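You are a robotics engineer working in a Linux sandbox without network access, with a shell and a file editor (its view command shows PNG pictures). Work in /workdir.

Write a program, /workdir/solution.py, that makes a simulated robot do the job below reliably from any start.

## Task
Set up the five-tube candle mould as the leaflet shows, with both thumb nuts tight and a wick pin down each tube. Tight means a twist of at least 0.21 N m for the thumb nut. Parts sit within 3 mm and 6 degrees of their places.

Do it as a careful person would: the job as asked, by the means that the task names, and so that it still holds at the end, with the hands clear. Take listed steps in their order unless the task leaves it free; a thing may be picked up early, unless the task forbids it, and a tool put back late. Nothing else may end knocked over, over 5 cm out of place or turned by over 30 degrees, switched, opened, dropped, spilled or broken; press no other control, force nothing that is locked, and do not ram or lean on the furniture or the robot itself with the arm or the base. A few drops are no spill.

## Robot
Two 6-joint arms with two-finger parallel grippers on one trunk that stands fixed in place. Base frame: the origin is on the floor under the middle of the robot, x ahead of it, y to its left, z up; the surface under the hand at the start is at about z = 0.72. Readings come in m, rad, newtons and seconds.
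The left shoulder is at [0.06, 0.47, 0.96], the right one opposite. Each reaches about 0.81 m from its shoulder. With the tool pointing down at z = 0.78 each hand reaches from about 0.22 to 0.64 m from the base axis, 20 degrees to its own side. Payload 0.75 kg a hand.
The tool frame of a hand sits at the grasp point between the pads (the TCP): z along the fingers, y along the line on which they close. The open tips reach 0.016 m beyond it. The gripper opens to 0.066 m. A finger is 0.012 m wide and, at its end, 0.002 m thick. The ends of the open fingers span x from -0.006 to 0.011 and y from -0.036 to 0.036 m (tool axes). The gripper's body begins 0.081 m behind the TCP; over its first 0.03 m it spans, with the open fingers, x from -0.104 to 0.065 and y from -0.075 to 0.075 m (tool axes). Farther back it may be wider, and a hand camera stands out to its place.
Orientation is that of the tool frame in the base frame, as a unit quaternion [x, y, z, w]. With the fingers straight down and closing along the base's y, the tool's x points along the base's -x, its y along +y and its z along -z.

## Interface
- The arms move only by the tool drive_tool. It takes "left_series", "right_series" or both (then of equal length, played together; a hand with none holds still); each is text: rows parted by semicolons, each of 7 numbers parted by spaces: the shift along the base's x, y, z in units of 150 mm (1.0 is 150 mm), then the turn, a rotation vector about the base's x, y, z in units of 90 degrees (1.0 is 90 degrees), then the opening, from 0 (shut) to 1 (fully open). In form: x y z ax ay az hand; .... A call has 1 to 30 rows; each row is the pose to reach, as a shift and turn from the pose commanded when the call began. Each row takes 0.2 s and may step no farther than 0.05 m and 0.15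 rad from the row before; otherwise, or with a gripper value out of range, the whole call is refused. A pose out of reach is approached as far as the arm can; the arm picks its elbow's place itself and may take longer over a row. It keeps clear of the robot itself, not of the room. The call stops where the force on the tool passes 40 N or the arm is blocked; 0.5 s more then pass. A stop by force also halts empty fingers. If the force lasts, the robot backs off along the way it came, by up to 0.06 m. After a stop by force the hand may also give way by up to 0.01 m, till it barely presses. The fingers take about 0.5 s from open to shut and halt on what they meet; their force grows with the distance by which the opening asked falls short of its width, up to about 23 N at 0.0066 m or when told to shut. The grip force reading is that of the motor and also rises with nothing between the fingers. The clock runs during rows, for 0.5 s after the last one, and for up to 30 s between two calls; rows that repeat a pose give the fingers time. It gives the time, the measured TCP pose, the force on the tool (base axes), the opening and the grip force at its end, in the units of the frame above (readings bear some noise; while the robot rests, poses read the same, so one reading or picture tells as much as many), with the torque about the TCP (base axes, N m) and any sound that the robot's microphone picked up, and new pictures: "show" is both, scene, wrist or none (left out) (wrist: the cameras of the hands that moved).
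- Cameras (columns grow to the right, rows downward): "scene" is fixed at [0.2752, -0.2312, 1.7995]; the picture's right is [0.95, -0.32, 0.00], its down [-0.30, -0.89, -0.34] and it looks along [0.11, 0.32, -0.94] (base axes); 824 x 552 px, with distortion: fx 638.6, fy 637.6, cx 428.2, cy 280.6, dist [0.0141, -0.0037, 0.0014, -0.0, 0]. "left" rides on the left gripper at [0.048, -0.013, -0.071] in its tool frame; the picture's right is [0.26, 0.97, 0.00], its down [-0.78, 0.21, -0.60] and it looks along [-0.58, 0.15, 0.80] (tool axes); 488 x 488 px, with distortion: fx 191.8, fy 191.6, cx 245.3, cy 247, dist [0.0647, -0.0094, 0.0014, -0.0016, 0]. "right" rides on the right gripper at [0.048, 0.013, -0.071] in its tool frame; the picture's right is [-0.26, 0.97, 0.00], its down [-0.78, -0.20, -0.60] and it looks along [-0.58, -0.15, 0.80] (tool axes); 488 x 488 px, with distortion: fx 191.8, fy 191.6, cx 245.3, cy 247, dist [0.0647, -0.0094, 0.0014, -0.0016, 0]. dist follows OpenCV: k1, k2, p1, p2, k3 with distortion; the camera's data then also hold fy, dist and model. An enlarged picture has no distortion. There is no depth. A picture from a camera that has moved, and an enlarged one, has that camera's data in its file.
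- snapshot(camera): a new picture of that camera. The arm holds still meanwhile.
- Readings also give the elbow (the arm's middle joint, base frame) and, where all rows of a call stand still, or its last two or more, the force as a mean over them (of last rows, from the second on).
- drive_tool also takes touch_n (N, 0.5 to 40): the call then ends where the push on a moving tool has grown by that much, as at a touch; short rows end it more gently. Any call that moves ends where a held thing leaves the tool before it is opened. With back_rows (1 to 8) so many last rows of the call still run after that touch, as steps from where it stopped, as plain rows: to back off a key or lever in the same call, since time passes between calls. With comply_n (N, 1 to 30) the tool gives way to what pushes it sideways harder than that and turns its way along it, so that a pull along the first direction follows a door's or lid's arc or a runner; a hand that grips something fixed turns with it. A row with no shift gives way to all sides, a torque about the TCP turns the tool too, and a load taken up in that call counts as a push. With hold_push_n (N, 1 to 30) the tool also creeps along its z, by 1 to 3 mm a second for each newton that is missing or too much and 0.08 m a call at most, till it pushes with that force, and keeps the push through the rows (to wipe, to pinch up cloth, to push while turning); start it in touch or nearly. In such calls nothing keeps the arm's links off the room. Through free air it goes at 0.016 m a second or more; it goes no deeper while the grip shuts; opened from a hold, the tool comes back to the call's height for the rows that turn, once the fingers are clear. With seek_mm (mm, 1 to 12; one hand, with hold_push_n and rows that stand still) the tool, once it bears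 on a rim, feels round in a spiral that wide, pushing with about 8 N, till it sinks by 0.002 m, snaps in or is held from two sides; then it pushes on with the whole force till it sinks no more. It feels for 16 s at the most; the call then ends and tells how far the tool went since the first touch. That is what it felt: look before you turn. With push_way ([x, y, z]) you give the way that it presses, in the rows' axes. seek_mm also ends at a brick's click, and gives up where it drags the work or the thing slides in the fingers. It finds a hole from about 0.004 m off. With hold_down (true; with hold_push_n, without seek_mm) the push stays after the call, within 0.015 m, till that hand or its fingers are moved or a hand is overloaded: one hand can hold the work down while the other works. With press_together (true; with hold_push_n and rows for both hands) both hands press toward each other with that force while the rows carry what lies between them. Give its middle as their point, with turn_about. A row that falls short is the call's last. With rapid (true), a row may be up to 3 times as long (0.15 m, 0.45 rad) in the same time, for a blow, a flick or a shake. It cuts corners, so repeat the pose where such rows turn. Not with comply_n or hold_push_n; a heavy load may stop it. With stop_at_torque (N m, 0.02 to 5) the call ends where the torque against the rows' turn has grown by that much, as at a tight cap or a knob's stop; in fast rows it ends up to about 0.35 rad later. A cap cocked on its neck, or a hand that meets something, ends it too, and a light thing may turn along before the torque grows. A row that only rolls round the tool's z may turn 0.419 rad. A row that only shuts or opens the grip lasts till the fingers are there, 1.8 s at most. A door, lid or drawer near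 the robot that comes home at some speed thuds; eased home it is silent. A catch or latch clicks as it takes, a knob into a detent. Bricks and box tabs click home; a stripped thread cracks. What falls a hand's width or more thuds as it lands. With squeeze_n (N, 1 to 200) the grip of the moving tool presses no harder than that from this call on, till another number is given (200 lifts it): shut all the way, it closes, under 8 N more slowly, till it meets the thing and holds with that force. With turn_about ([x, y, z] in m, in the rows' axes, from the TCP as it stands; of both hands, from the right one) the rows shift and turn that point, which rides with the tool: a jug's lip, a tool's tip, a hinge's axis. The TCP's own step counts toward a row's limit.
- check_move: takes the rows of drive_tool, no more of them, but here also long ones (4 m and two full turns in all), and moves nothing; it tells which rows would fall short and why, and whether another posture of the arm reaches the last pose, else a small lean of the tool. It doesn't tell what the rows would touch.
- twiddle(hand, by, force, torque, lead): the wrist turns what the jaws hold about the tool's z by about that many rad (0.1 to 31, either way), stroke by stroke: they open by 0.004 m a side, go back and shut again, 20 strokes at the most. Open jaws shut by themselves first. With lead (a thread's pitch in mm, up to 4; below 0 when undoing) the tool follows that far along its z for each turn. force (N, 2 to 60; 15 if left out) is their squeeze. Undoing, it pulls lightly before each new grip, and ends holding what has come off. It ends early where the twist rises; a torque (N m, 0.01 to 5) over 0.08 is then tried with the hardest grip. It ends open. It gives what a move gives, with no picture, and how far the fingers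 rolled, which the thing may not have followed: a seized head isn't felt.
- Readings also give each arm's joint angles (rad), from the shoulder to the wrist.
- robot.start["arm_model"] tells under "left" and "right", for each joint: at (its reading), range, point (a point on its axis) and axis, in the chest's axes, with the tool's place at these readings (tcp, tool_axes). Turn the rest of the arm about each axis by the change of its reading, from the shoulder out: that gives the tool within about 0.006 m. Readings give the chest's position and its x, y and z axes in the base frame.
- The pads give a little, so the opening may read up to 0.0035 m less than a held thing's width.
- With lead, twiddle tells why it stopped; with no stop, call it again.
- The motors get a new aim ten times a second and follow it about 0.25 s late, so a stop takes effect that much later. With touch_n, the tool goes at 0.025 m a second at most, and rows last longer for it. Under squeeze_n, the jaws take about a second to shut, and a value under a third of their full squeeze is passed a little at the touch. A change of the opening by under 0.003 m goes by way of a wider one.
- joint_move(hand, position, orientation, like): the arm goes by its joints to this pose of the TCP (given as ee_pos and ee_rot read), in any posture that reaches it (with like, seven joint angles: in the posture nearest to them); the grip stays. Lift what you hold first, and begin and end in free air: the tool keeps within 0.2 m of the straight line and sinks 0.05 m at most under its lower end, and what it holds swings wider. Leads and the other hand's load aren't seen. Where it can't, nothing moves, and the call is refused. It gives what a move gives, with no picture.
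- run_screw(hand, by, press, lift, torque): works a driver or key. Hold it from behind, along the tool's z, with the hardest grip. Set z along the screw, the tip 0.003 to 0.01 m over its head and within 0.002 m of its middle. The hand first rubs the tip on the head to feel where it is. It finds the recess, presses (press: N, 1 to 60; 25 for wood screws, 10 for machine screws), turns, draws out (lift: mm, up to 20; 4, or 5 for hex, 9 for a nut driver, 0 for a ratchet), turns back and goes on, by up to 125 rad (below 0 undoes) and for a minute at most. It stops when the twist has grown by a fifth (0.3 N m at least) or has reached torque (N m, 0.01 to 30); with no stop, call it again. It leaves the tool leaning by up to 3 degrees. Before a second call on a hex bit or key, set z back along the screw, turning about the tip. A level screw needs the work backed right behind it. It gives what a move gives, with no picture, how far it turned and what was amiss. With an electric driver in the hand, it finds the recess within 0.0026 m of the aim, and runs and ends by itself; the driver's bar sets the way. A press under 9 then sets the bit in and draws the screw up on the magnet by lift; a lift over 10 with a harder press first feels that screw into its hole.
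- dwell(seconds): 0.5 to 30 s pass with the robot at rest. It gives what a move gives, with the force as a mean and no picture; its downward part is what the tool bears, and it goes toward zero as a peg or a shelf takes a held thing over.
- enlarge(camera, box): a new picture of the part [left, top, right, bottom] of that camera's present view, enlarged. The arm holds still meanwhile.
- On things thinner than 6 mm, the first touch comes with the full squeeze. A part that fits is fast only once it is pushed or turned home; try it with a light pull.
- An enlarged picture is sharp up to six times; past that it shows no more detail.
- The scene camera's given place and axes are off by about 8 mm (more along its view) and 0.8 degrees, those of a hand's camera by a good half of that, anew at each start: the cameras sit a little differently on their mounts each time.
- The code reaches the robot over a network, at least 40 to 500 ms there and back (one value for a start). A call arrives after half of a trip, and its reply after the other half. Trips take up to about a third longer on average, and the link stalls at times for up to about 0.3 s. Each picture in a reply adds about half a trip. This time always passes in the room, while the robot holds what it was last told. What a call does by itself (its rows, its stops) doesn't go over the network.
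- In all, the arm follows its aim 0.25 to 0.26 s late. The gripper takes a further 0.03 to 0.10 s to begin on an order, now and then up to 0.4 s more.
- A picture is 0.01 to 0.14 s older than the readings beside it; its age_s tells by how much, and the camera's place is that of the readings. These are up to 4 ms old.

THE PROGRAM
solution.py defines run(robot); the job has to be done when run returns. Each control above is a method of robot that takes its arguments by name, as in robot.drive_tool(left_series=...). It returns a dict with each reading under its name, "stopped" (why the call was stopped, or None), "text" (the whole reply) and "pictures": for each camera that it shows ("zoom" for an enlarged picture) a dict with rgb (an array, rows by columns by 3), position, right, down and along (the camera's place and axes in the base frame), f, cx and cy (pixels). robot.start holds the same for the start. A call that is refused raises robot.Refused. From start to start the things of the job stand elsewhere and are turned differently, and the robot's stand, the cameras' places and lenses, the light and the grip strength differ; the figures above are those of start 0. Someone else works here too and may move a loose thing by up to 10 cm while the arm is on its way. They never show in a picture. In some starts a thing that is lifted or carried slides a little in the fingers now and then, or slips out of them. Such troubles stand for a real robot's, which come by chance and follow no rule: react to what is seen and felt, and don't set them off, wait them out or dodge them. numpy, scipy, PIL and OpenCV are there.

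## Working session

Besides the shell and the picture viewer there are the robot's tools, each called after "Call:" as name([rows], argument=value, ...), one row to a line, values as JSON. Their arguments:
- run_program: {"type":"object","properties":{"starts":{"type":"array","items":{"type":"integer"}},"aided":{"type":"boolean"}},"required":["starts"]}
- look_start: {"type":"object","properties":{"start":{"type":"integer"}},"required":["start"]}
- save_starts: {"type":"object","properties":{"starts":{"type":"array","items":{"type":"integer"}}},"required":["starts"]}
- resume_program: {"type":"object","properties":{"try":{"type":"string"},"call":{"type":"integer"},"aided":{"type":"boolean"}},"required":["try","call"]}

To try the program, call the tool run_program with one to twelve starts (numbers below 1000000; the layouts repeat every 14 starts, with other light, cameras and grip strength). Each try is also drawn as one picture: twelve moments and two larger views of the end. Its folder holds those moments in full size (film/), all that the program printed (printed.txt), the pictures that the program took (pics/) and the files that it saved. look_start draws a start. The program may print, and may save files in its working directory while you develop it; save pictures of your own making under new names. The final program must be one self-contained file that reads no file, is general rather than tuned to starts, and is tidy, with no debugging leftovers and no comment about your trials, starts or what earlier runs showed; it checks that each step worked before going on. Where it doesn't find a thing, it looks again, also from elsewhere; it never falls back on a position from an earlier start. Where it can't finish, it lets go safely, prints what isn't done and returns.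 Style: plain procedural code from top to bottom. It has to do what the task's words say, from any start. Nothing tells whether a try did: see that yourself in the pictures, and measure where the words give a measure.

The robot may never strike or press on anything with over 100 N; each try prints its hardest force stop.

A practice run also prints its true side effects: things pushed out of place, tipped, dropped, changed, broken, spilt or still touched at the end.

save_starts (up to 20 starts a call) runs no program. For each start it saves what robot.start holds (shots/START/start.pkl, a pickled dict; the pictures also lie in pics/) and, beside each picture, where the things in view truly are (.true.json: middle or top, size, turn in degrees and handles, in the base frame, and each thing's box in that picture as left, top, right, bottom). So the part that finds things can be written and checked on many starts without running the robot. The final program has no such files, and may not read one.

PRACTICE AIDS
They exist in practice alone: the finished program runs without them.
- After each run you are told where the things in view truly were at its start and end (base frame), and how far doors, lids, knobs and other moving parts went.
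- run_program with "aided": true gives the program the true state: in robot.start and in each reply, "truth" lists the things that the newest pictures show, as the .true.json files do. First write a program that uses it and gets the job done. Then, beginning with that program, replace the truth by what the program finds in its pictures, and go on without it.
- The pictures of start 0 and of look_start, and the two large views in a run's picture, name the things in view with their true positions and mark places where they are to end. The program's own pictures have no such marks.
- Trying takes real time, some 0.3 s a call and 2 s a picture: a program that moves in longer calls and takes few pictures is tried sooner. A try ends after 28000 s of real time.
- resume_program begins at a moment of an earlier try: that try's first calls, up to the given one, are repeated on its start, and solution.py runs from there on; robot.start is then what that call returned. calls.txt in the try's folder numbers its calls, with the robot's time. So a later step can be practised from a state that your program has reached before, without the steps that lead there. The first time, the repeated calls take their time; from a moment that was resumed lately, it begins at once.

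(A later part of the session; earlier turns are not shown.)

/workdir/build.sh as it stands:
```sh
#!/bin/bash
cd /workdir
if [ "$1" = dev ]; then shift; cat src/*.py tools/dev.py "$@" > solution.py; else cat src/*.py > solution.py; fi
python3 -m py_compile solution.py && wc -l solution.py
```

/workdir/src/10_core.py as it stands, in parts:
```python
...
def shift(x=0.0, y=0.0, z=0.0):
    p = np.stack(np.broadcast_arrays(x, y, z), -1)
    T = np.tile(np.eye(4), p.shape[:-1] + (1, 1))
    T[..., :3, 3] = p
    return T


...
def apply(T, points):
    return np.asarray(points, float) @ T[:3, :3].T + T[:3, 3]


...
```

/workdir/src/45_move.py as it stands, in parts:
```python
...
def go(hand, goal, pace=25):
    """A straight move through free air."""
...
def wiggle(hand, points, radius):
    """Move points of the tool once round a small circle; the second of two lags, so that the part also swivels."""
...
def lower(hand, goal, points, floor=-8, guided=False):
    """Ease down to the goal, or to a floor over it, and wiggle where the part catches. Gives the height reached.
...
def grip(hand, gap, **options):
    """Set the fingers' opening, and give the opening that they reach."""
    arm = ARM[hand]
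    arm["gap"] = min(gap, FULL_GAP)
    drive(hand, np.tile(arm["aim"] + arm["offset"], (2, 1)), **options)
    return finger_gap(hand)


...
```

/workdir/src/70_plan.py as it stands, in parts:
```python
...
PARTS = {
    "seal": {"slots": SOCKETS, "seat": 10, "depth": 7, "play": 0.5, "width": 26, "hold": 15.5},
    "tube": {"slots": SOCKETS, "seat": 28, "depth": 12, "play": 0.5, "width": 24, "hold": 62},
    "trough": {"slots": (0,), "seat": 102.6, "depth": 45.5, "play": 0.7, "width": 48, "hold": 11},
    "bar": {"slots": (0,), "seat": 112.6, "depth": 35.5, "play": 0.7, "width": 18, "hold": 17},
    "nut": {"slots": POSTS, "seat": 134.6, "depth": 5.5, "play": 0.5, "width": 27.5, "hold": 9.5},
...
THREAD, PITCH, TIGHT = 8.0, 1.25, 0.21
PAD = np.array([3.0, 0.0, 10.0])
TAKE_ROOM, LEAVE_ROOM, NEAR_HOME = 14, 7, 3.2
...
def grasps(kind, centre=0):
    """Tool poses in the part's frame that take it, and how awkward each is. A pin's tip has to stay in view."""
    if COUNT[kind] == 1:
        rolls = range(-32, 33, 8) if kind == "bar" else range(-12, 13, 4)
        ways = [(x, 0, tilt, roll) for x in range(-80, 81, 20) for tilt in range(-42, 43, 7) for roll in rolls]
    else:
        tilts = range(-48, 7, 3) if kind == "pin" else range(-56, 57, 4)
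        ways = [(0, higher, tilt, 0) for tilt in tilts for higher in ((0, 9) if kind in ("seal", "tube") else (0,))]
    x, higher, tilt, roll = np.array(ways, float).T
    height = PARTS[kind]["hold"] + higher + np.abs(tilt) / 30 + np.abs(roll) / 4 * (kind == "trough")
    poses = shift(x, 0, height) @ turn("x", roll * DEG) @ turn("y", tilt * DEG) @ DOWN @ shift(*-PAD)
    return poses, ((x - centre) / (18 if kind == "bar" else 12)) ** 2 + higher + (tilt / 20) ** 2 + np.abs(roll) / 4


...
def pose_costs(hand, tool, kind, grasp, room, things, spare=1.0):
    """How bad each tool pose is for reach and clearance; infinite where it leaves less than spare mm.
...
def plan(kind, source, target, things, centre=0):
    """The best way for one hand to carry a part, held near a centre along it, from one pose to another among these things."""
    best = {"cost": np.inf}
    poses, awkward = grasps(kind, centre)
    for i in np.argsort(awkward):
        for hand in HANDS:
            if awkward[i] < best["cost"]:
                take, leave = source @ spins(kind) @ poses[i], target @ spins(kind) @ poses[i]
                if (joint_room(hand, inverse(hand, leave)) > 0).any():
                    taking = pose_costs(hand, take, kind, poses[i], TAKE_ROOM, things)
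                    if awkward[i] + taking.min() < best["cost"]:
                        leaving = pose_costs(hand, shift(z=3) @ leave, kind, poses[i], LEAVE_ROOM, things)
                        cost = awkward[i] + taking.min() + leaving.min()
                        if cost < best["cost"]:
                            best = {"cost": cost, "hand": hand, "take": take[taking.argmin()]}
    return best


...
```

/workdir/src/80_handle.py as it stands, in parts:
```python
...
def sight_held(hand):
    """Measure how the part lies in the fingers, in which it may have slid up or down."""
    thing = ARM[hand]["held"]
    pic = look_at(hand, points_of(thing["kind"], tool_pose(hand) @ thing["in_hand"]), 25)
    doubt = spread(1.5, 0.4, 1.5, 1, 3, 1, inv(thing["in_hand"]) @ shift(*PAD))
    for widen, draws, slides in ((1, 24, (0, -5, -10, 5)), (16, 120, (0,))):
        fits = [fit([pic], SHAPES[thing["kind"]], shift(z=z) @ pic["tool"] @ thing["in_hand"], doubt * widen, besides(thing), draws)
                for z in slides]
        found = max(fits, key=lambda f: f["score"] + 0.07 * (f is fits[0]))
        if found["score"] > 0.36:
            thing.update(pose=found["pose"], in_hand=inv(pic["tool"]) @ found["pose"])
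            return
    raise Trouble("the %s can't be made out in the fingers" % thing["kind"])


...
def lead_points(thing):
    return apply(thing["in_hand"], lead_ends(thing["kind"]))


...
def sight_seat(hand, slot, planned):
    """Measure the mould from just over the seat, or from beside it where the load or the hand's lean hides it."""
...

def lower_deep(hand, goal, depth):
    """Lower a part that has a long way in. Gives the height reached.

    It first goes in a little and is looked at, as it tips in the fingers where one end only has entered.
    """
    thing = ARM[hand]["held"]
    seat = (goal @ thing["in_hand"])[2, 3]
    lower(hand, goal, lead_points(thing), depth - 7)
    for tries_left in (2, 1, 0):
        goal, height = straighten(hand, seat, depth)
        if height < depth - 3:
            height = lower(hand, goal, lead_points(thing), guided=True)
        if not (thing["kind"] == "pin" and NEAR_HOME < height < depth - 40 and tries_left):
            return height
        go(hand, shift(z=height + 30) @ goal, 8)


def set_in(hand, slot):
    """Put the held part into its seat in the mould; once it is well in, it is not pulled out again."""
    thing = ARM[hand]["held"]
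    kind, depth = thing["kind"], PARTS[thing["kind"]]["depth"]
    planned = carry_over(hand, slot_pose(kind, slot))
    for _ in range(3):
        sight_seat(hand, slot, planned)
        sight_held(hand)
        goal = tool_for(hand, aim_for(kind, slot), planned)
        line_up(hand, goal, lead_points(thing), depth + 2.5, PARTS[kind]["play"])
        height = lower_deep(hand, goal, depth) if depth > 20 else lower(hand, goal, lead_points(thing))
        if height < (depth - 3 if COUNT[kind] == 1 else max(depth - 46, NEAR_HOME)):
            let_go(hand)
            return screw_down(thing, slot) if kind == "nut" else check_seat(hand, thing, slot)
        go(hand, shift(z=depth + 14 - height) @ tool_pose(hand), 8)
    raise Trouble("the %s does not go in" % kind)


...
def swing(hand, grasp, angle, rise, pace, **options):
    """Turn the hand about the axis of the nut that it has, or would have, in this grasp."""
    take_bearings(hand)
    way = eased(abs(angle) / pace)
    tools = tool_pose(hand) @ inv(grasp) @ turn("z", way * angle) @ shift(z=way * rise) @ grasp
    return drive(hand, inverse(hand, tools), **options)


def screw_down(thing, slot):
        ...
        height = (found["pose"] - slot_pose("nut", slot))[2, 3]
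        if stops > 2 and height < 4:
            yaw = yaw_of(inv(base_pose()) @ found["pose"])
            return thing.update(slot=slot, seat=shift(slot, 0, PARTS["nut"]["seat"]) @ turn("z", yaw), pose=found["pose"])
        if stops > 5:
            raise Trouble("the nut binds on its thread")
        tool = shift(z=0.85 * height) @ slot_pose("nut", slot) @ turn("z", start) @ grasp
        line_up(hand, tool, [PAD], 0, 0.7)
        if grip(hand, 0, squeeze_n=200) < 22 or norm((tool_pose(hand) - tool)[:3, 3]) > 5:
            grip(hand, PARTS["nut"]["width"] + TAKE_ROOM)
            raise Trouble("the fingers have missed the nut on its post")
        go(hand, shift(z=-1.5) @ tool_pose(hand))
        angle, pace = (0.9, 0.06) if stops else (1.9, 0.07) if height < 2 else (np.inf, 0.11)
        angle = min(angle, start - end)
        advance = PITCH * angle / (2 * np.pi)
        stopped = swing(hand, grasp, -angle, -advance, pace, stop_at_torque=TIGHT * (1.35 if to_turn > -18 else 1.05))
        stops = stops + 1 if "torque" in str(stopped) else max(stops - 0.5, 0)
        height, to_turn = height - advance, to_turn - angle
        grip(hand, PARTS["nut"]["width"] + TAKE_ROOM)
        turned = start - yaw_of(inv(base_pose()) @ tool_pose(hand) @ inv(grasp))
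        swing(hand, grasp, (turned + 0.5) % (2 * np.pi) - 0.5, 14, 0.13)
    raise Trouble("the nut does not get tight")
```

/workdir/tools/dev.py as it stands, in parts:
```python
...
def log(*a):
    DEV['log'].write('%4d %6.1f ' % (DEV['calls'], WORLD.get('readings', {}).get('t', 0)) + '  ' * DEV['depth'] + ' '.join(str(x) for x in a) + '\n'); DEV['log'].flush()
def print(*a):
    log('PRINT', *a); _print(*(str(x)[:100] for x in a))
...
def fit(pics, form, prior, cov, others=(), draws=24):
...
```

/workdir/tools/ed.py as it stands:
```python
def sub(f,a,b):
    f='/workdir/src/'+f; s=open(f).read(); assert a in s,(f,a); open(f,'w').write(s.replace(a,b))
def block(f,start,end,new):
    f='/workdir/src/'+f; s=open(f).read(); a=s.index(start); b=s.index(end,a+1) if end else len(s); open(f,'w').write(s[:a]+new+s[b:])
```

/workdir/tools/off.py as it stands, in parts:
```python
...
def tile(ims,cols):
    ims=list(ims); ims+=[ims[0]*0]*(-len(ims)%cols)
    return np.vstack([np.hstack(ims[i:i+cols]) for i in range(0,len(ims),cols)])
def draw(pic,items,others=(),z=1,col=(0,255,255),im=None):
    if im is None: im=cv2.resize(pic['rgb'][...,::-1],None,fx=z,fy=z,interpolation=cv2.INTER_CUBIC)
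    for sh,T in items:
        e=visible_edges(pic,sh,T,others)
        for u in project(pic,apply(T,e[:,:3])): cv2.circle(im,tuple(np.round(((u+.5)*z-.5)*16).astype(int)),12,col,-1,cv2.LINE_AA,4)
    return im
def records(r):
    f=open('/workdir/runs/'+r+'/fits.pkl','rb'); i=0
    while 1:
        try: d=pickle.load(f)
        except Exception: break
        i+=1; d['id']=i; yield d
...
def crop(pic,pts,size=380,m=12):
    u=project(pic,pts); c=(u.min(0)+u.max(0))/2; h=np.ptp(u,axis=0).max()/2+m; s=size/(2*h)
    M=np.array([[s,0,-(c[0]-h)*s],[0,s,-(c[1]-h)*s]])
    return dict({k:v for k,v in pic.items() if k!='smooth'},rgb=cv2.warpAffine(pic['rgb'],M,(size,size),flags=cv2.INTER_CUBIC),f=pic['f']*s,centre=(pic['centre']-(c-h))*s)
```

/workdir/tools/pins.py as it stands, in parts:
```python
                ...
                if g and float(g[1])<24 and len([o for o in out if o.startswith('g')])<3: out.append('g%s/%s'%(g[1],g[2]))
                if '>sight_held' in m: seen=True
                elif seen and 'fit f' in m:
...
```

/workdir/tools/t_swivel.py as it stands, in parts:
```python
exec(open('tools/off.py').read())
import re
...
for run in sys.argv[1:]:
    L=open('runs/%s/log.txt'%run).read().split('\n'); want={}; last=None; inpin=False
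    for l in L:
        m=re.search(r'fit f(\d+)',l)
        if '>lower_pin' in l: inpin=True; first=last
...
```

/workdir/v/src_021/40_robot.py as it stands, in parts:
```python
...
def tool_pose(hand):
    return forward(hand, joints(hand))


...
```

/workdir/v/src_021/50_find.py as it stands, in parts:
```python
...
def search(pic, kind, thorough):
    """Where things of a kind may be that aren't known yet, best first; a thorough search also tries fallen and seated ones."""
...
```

```bash
cd /workdir && cat > /tmp/e2.py <<'E'
exec(open('/workdir/tools/ed.py').read())
sub('70_plan.py','((x - centre) / (18','((np.abs(x) - abs(centre)) / (18')
sub('70_plan.py','''                    taking = pose_costs(hand, take, kind, poses[i], TAKE_ROOM, things)
''','''                    taking = pose_costs(hand, take, kind, poses[i], TAKE_ROOM, things)
                    taking[(inv(source) @ take)[:, 0, 3] * centre < -400] = np.inf
''')
sub('80_handle.py','''def lower_deep(hand, goal, depth):
    """Lower a part that has a long way in. Gives the height reached.
''','''def lower_deep(hand, goal, depth, stir=0.0):
    """Lower a part that has a long way in, stirring it by so many mm at the mouth. Gives the height reached.
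''')
sub('80_handle.py','''    lower(hand, goal, lead_points(thing), depth - 7)
''','''    if stir:
        lower(hand, goal, lead_points(thing), depth - 2)
        wiggle(hand, lead_points(thing), stir)
    lower(hand, goal, lead_points(thing), depth - 7)
''')
sub('80_handle.py','''    for _ in range(3):
        sight_seat(''','''    for stir in (0, 1.5, 2.5):
        sight_seat(''')
sub('80_handle.py','lower_deep(hand, goal, depth) if depth > 20','lower_deep(hand, goal, depth, stir) if depth > 20')
block('80_handle.py','''        if grip(hand, 0, squeeze_n=200) < 22''','''        grip(hand, PARTS["nut"]["width"] + TAKE_ROOM)
        turned''','''        angle, pace = (0.9, 0.06) if stops else (1.9, 0.07) if height < 2 else (np.inf, 0.11)
        angle = min(angle, start - end)
        advance = PITCH * angle / (2 * np.pi)
        if grip(hand, 0, squeeze_n=200) > 22 and norm((tool_pose(hand) - tool)[:3, 3]) < 4.5:
            go(hand, shift(z=-1.5) @ tool_pose(hand))
            stopped = swing(hand, grasp, -angle, -advance, pace, stop_at_torque=TIGHT * (1.35 if to_turn > -18 else 1.05))
            stops = stops + 1 if "torque" in str(stopped) else max(stops - 0.5, 0)
            height, to_turn = height - advance, to_turn - angle
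        else:
            to_turn -= 0.5
''')
E
python3 /tmp/e2.py && ./build.sh dev && sed -n '/^def screw_down/,$p' src/80_handle.py
cat > tools/t_slide.py <<'E'
exec(open('tools/off.py').read())
import re
cv2.setNumThreads(1)
ims=[]
for run in sys.argv[2:]:
    L=open('runs/%s/log.txt'%run).read().split('\n'); ns=[int(re.search(r'fit f(\d+)',b)[1]) for a,b in zip(L,L[1:]) if '>sight_held' in a and 'fit f' in b]
    for d in records(run):
        if d['id'] not in ns: continue
        pic=d['pic']
        F=[d['result']]+[fit([pic],d['form'],shift(z=s)@d['prior'],d['cov']) for s in (-5,-10,5)]
        b=max(F,key=lambda f:f['score']+.03*(f is F[0]))
        if b is not F[0]:
            print(run,d['id'],*['| %.2f n%d z%.1f'%(f['score'],f['count'],apply(inv(f['pose'])@pic['tool'],PAD)[2]) for f in F],flush=True)
            c=crop(pic,apply(d['prior'],d['form']['edges'][:,:3]),330,25)
            im=draw(c,[(d['form'],d['result']['pose'])],col=(0,0,255)); im=draw(c,[(d['form'],b['pose'])],im=im,col=(0,255,0)); cv2.putText(im,run[-2:]+' %d'%d['id'],(4,20),0,.7,(255,0,255),2); ims.append(im)
cv2.imwrite(sys.argv[1],tile(ims,6))
E
(timeout 570 python3 tools/t_slide.py v/m1.jpg 021_start5{2,3,4,5,6,7} > /tmp/a.txt 2>&1 &  timeout 570 python3 tools/t_slide.py v/m2.jpg 021_start{58,59,60,61,62,63} > /tmp/b.txt 2>&1; wait); cat /tmp/a.txt /tmp/b.txt
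```

```text
2134 solution.py
def screw_down(thing, slot):
    """Run a nut that stands on its post down the thread, till one fresh grip after another meets the full twist."""
    hand, grasp, start, end = plan_strokes(slot)
    park(HANDS[hand == "left"])
    rise(hand)
    ARM[hand]["gap"] = PARTS["nut"]["width"] + TAKE_ROOM
    height, stops = np.clip((thing["pose"] - slot_pose("nut", slot))[2, 3], 0, THREAD), 0
    to_turn = THREAD / PITCH * 2 * np.pi
    travel(hand, slot_pose("nut", slot) @ turn("z", start) @ grasp)
    while to_turn > -45:
        go(hand, shift(z=height + 14) @ slot_pose("nut", slot) @ turn("z", start) @ grasp, 8)
        sight_mould(hand, slot_pose("nut", slot))
        thing["pose"] = shift(z=height) @ slot_pose("nut", slot)
        found = sight(hand, thing, spread(0.5, 0.5, 2, 0.7, 0.7, 10))
        if found["score"] < 0.36:
            raise Trouble("the nut is not on its post")
        height = (found["pose"] - slot_pose("nut", slot))[2, 3]
        if stops > 2 and height < 4:
            yaw = yaw_of(inv(base_pose()) @ found["pose"])
            return thing.update(slot=slot, seat=shift(slot, 0, PARTS["nut"]["seat"]) @ turn("z", yaw), pose=found["pose"])
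        if stops > 5:
            raise Trouble("the nut binds on its thread")
        tool = shift(z=0.85 * height) @ slot_pose("nut", slot) @ turn("z", start) @ grasp
        line_up(hand, tool, [PAD], 0, 0.7)
        angle, pace = (0.9, 0.06) if stops else (1.9, 0.07) if height < 2 else (np.inf, 0.11)
        angle = min(angle, start - end)
        advance = PITCH * angle / (2 * np.pi)
        if grip(hand, 0, squeeze_n=200) > 22 and norm((tool_pose(hand) - tool)[:3, 3]) < 4.5:
            go(hand, shift(z=-1.5) @ tool_pose(hand))
            stopped = swing(hand, grasp, -angle, -advance, pace, stop_at_torque=TIGHT * (1.35 if to_turn > -18 else 1.05))
            stops = stops + 1 if "torque" in str(stopped) else max(stops - 0.5, 0)
            height, to_turn = height - advance, to_turn - angle
        else:
            to_turn -= 0.5
        grip(hand, PARTS["nut"]["width"] + TAKE_ROOM)
        turned = start - yaw_of(inv(base_pose()) @ tool_pose(hand) @ inv(grasp))
        swing(hand, grasp, (turned + 0.5) % (2 * np.pi) - 0.5, 14, 0.13)
    raise Trouble("the nut does not get tight")


021_start52 77 | 0.64 n125 z59.8 | 0.41 n120 z63.5 | 0.33 n122 z71.5 | 0.78 n125 z58.2
021_start53 124 | 0.14 n225 z9.7 | 0.18 n265 z14.4 | 0.18 n282 z20.7 | 0.19 n213 z4.8
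021_start53 126 | 0.16 n256 z10.8 | 0.18 n261 z13.8 | 0.18 n279 z20.0 | 0.20 n213 z4.3
021_start54 172 | 0.59 n72 z8.9 | 0.64 n72 z12.9 | 0.32 n69 z19.3 | 0.41 n71 z4.6
021_start54 185 | 0.64 n73 z11.4 | 0.62 n73 z12.1 | 0.34 n74 z18.5 | 0.67 n77 z9.4
021_start55 225 | 0.64 n126 z119.1 | 0.70 n128 z122.2 | 0.70 n127 z123.7 | 0.62 n117 z112.3
021_start55 226 | 0.69 n129 z120.1 | 0.82 n129 z123.6 | 0.81 n128 z124.7 | 0.66 n120 z114.5
021_start55 228 | 0.76 n131 z122.5 | 0.81 n130 z123.8 | 0.80 n129 z125.0 | 0.65 n123 z115.4
021_start56 284 | 0.62 n123 z118.5 | 0.59 n129 z122.5 | 0.67 n129 z123.0 | 0.62 n116 z114.2
021_start56 300 | 0.62 n118 z115.2 | 0.75 n135 z125.0 | 0.76 n136 z125.9 | 0.60 n119 z111.4
021_start56 301 | 0.63 n122 z116.4 | 0.69 n135 z123.1 | 0.80 n135 z125.7 | 0.61 n121 z109.7
021_start56 303 | 0.64 n123 z117.6 | 0.67 n124 z119.8 | 0.77 n134 z125.9 | 0.61 n121 z111.3
021_start56 304 | 0.66 n127 z119.5 | 0.68 n135 z125.1 | 0.79 n134 z125.8 | 0.65 n118 z111.4
021_start56 306 | 0.64 n125 z119.2 | 0.77 n134 z125.0 | 0.77 n133 z125.9 | 0.64 n119 z114.5
021_start56 328 | 0.67 n127 z120.7 | 0.71 n127 z121.9 | 0.59 n133 z127.7 | 0.60 n120 z115.6
021_start58 207 | 0.69 n112 z118.6 | 0.72 n111 z121.6 | 0.68 n112 z125.0 | 0.60 n112 z113.2
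021_start61 117 | 0.18 n66 z19.1 | 0.23 n69 z23.6 | 0.11 n72 z28.6 | 0.27 n61 z13.3
021_start61 119 | 0.20 n67 z18.7 | 0.22 n72 z23.6 | 0.12 n77 z28.6 | 0.28 n64 z14.1
021_start61 266 | 0.65 n106 z115.9 | 0.56 n119 z120.2 | 0.57 n121 z124.9 | 0.73 n100 z110.5
021_start61 267 | 0.61 n109 z115.9 | 0.55 n116 z120.3 | 0.51 n127 z126.2 | 0.70 n106 z110.3
021_start61 269 | 0.60 n114 z115.5 | 0.53 n120 z120.9 | 0.51 n130 z126.0 | 0.70 n108 z110.6
021_start62 75 | 0.23 n124 z61.4 | 0.30 n123 z68.6 | 0.68 n121 z75.3 | 0.22 n124 z55.5
021_start62 288 | 0.66 n120 z116.6 | 0.75 n131 z124.1 | 0.76 n130 z125.4 | 0.65 n120 z115.0
021_start62 289 | 0.57 n114 z116.5 | 0.62 n132 z123.9 | 0.76 n131 z124.9 | 0.57 n116 z111.4
021_start62 291 | 0.63 n119 z117.2 | 0.78 n131 z124.1 | 0.78 n132 z124.9 | 0.62 n115 z110.7
```

View /workdir/v/m1.jpg

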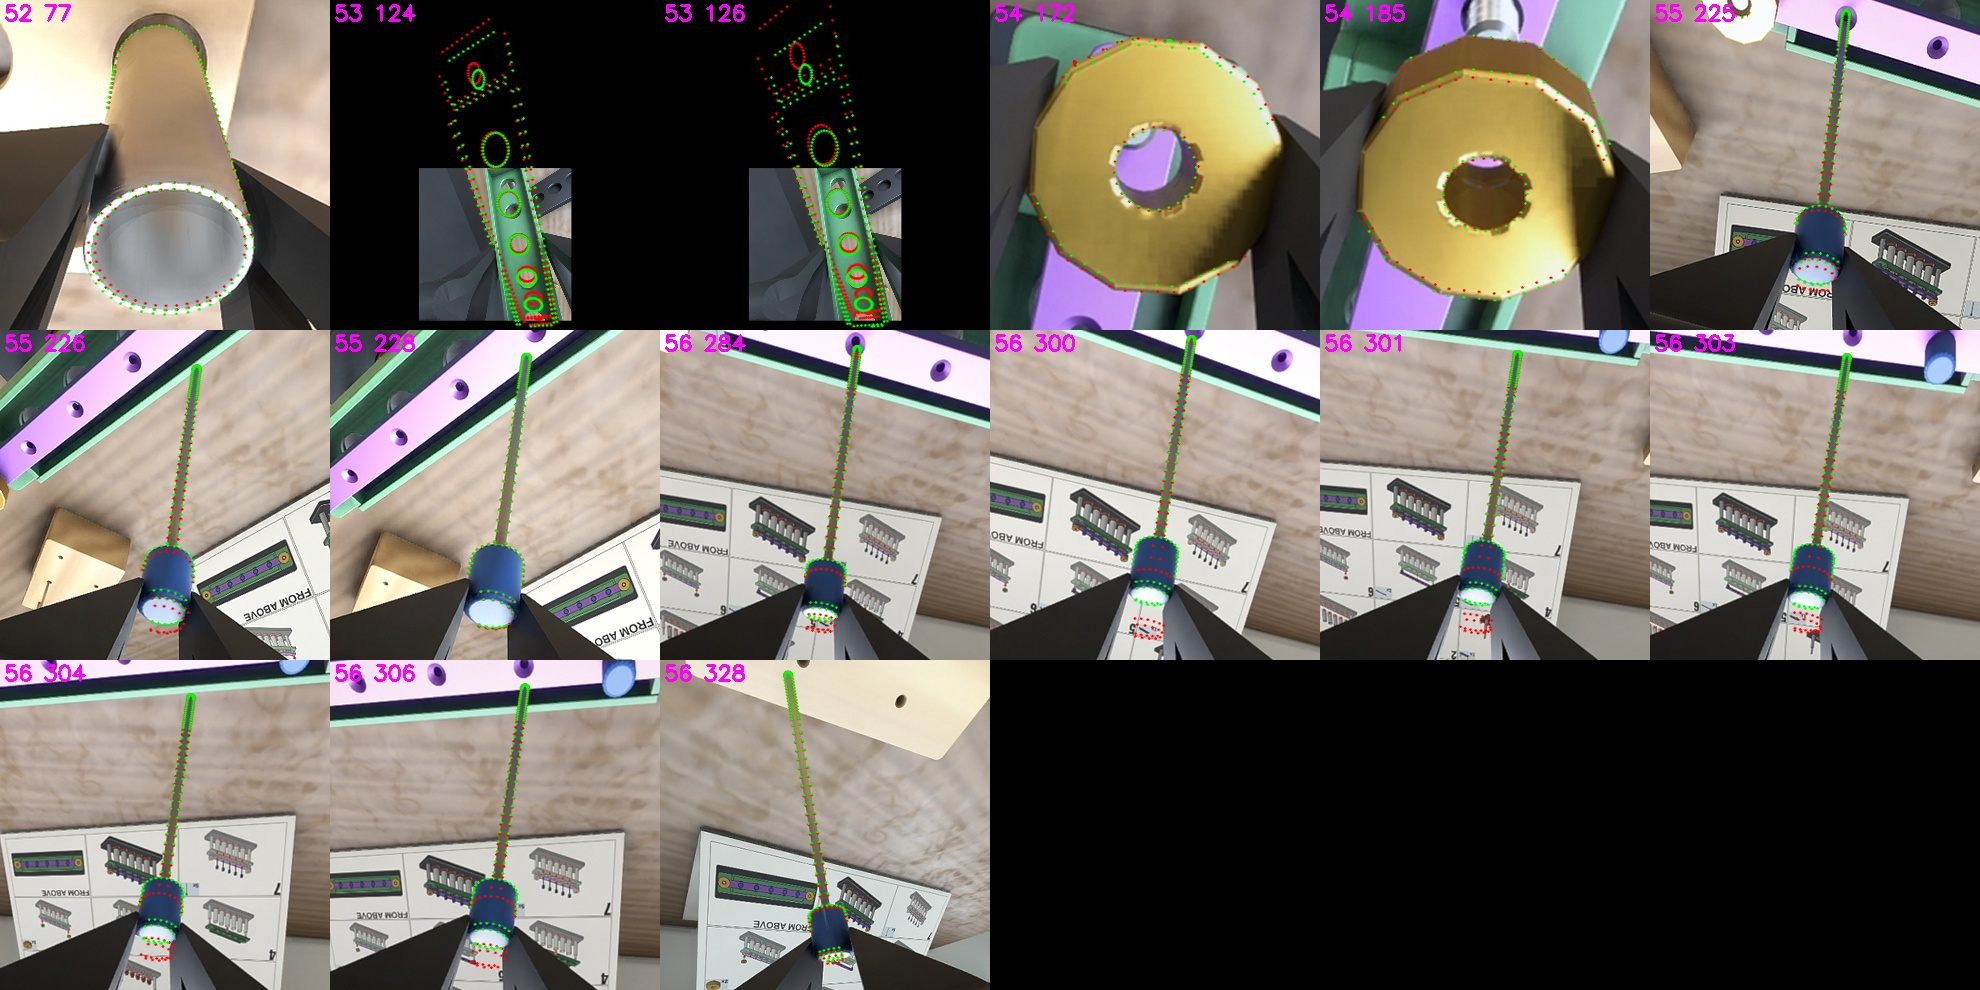

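View /workdir/v/m2.jpg

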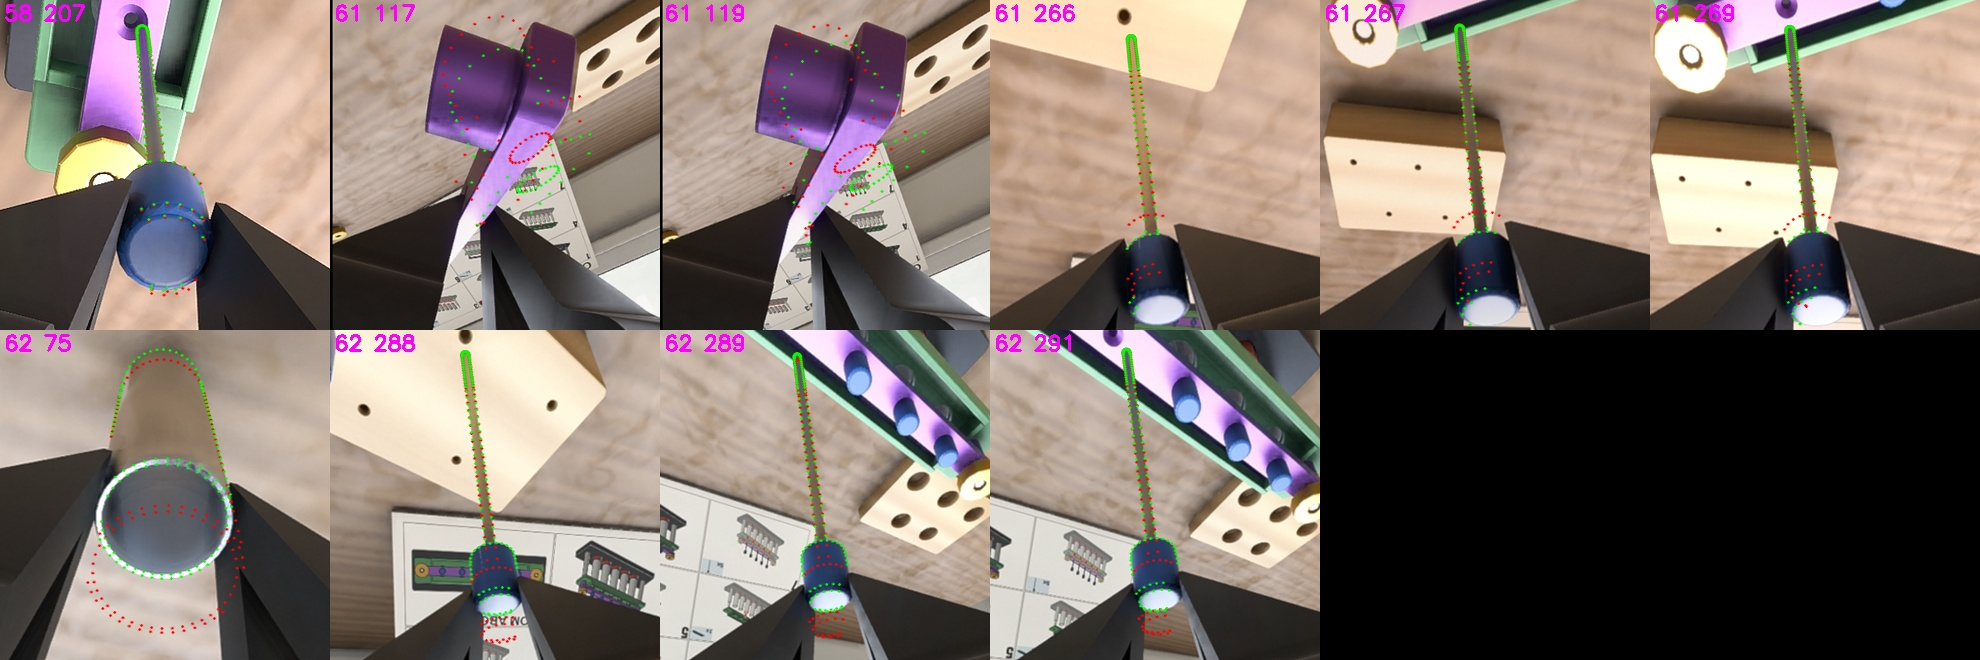

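```bash
cd /workdir && sed -i 's/f\["score"\] + 0.07 \* (f is fits\[0\])/f["score"] + 0.03 * (f is fits[0])/' src/80_handle.py && ./build.sh dev && (timeout 570 python3 tools/t_plan.py 1 0 1 2 3 4 5 13 > /tmp/a.txt 2>&1 & timeout 570 python3 tools/t_plan.py 1 6 7 8 9 10 11 12 > /tmp/b.txt 2>&1; wait); cat /tmp/a.txt /tmp/b.txt | sed 's/| seal.*| trough/| trough/' | cut -c1-330; grep -c '!!\|XX' /tmp/a.txt /tmp/b.txt
```

```text
2134 solution.py
L3: | trough r29/9/6 | bar r7/12/4 | nut r24/11/8[r tilt 0 span 280] l24/15/8[l tilt 0 span 280] | pin r30/18/3@80 r22/18/3@40 r15/20/3@0 r6/20/4@-40 r0/20/4@-80 t 44
L0: | trough l14/12/16 | bar l14/20/4 | nut l20/17/8[l tilt 0 span 280] r24/15/4[r tilt 28 span 90] | pin r45/11/3@-40 l33/7/5@80 r46/10/3@-40 l33/7/5@40 r45/11/3@-40 l30/7/5@0 r46/13/3@-40 r37/20/3@-80 t 32
L1: | trough l21/18/16 | bar l0/20/4 | nut r24/9/8[r tilt 0 span 280] r28/4/7[l tilt 0 span 280] | pin r31/9/3@80 r22/20/3@40 r13/17/3@0 r1/20/4@-40 r4/20/4@-80 t 57
L2: | trough l0/9/16 | bar l28/12/3 | nut l16/11/8[l tilt 0 span 280] r32/11/4[l tilt 0 span 280] | pin r45/11/2@-80 l15/5/5@80 r46/12/2@-80 l0/5/4@40 r45/20/2@-80 l0/5/4@0 r46/12/2@-80 l15/5/5@-40 r45/20/2@-80 t 27
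L4: | trough l21/15/15 | bar l35/9/9v(405,260) l0/20/4 | nut r16/19/7[r tilt 16 span 140] l28/10/8[l tilt 0 span 280] | pin r43/12/4@80 r37/9/3@40 r31/17/3@0 r28/17/5@-40 r22/20/4@-80 t 110
L5: | trough l21/9/16 | bar l21/19/4 | nut r8/11/8[r tilt 0 span 280] drag [ 564. -201.] lean 48 [  0. -90.] [ 46. -58. -51.] r32/9/8[l tilt 0 span 280] | pin r1/14/4@80 r7/15/4@40 r13/17/5@0 r13/20/5@-40 r19/20/5@-80 t 97
L13: | trough l21/13/15 | bar l0/20/4 | nut l0/20/8[l tilt 0 span 280] r12/9/8[r tilt 16 span 130] | pin r28/13/3@-80 l21/6/5@80 r28/17/3@-80 l21/6/5@40 r43/11/3@0 r37/20/3@-40 r28/20/3@-80 t 74
L6: | trough l35/4/14 | bar l7/20/4 | nut l0/10/8[l tilt 0 span 280] r12/16/8[r tilt 0 span 280] | pin r31/13/3@-40 l24/6/5@80 r49/9/4@40 r40/10/3@0 r31/13/3@-40 r25/20/3@-80 t 73
L9: | trough r14/20/16 | bar r8/20/4 | nut r0/20/8[r tilt 0 span 280] r16/13/8[l tilt 0 span 280] | pin r13/20/3@80 r4/19/4@40 r1/19/4@0 r1/15/4@-40 r1/20/4@-80 t 17
L7: | trough r29/10/6 | bar r0/20/4 | nut r16/12/8[r tilt 0 span 280] r20/10/8[l tilt 0 span 280] | pin r1/15/4@80 r1/15/4@40 r1/15/4@0 r1/20/4@-40 r4/20/4@-80 t 39
L8: | trough r21/15/15 | bar l21/17/3 | nut r0/20/8[r tilt 0 span 280] r40/7/5[l tilt 0 span 280] | pin r40/12/3@80 r31/12/3@40 r25/11/3@0 r19/20/3@-40 r16/20/5@-80 t 49
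L10: | trough l21/12/15 | bar l0/17/4 | nut r0/9/8[r tilt 0 span 280] r4/11/10v(265,-170) l40/5/8[l tilt 0 span 280] | pin r48/10/3@80 r37/9/3@40 r28/19/3@0 r19/15/3@-40 r10/20/4@-80 t 71
L11: | trough r7/20/17 | bar r21/19/4 | nut r4/17/8[r tilt 0 span 280] r32/11/6[l tilt 0 span 280] | pin r31/20/3@80 r22/18/3@40 r16/20/3@0 r7/20/4@-40 r1/20/4@-80 t 22
L12: | trough l7/20/15 | bar l36/8/8v(360,295) l14/20/4 | nut r8/20/8[r tilt 0 span 280] l32/10/8[l tilt 0 span 280] | pin r31/19/3@-40 l30/7/5@80 r45/20/3@40 r37/16/3@0 r31/20/3@-40 r22/20/3@-80 t 92
/tmp/a.txt:0
/tmp/b.txt:0
```

```bash
cd /workdir; df -h /workdir | tail -1; du -sh runs | tail -1
```

```text
/dev/vda        252G   20G   62G  24% /
18G	runs
```

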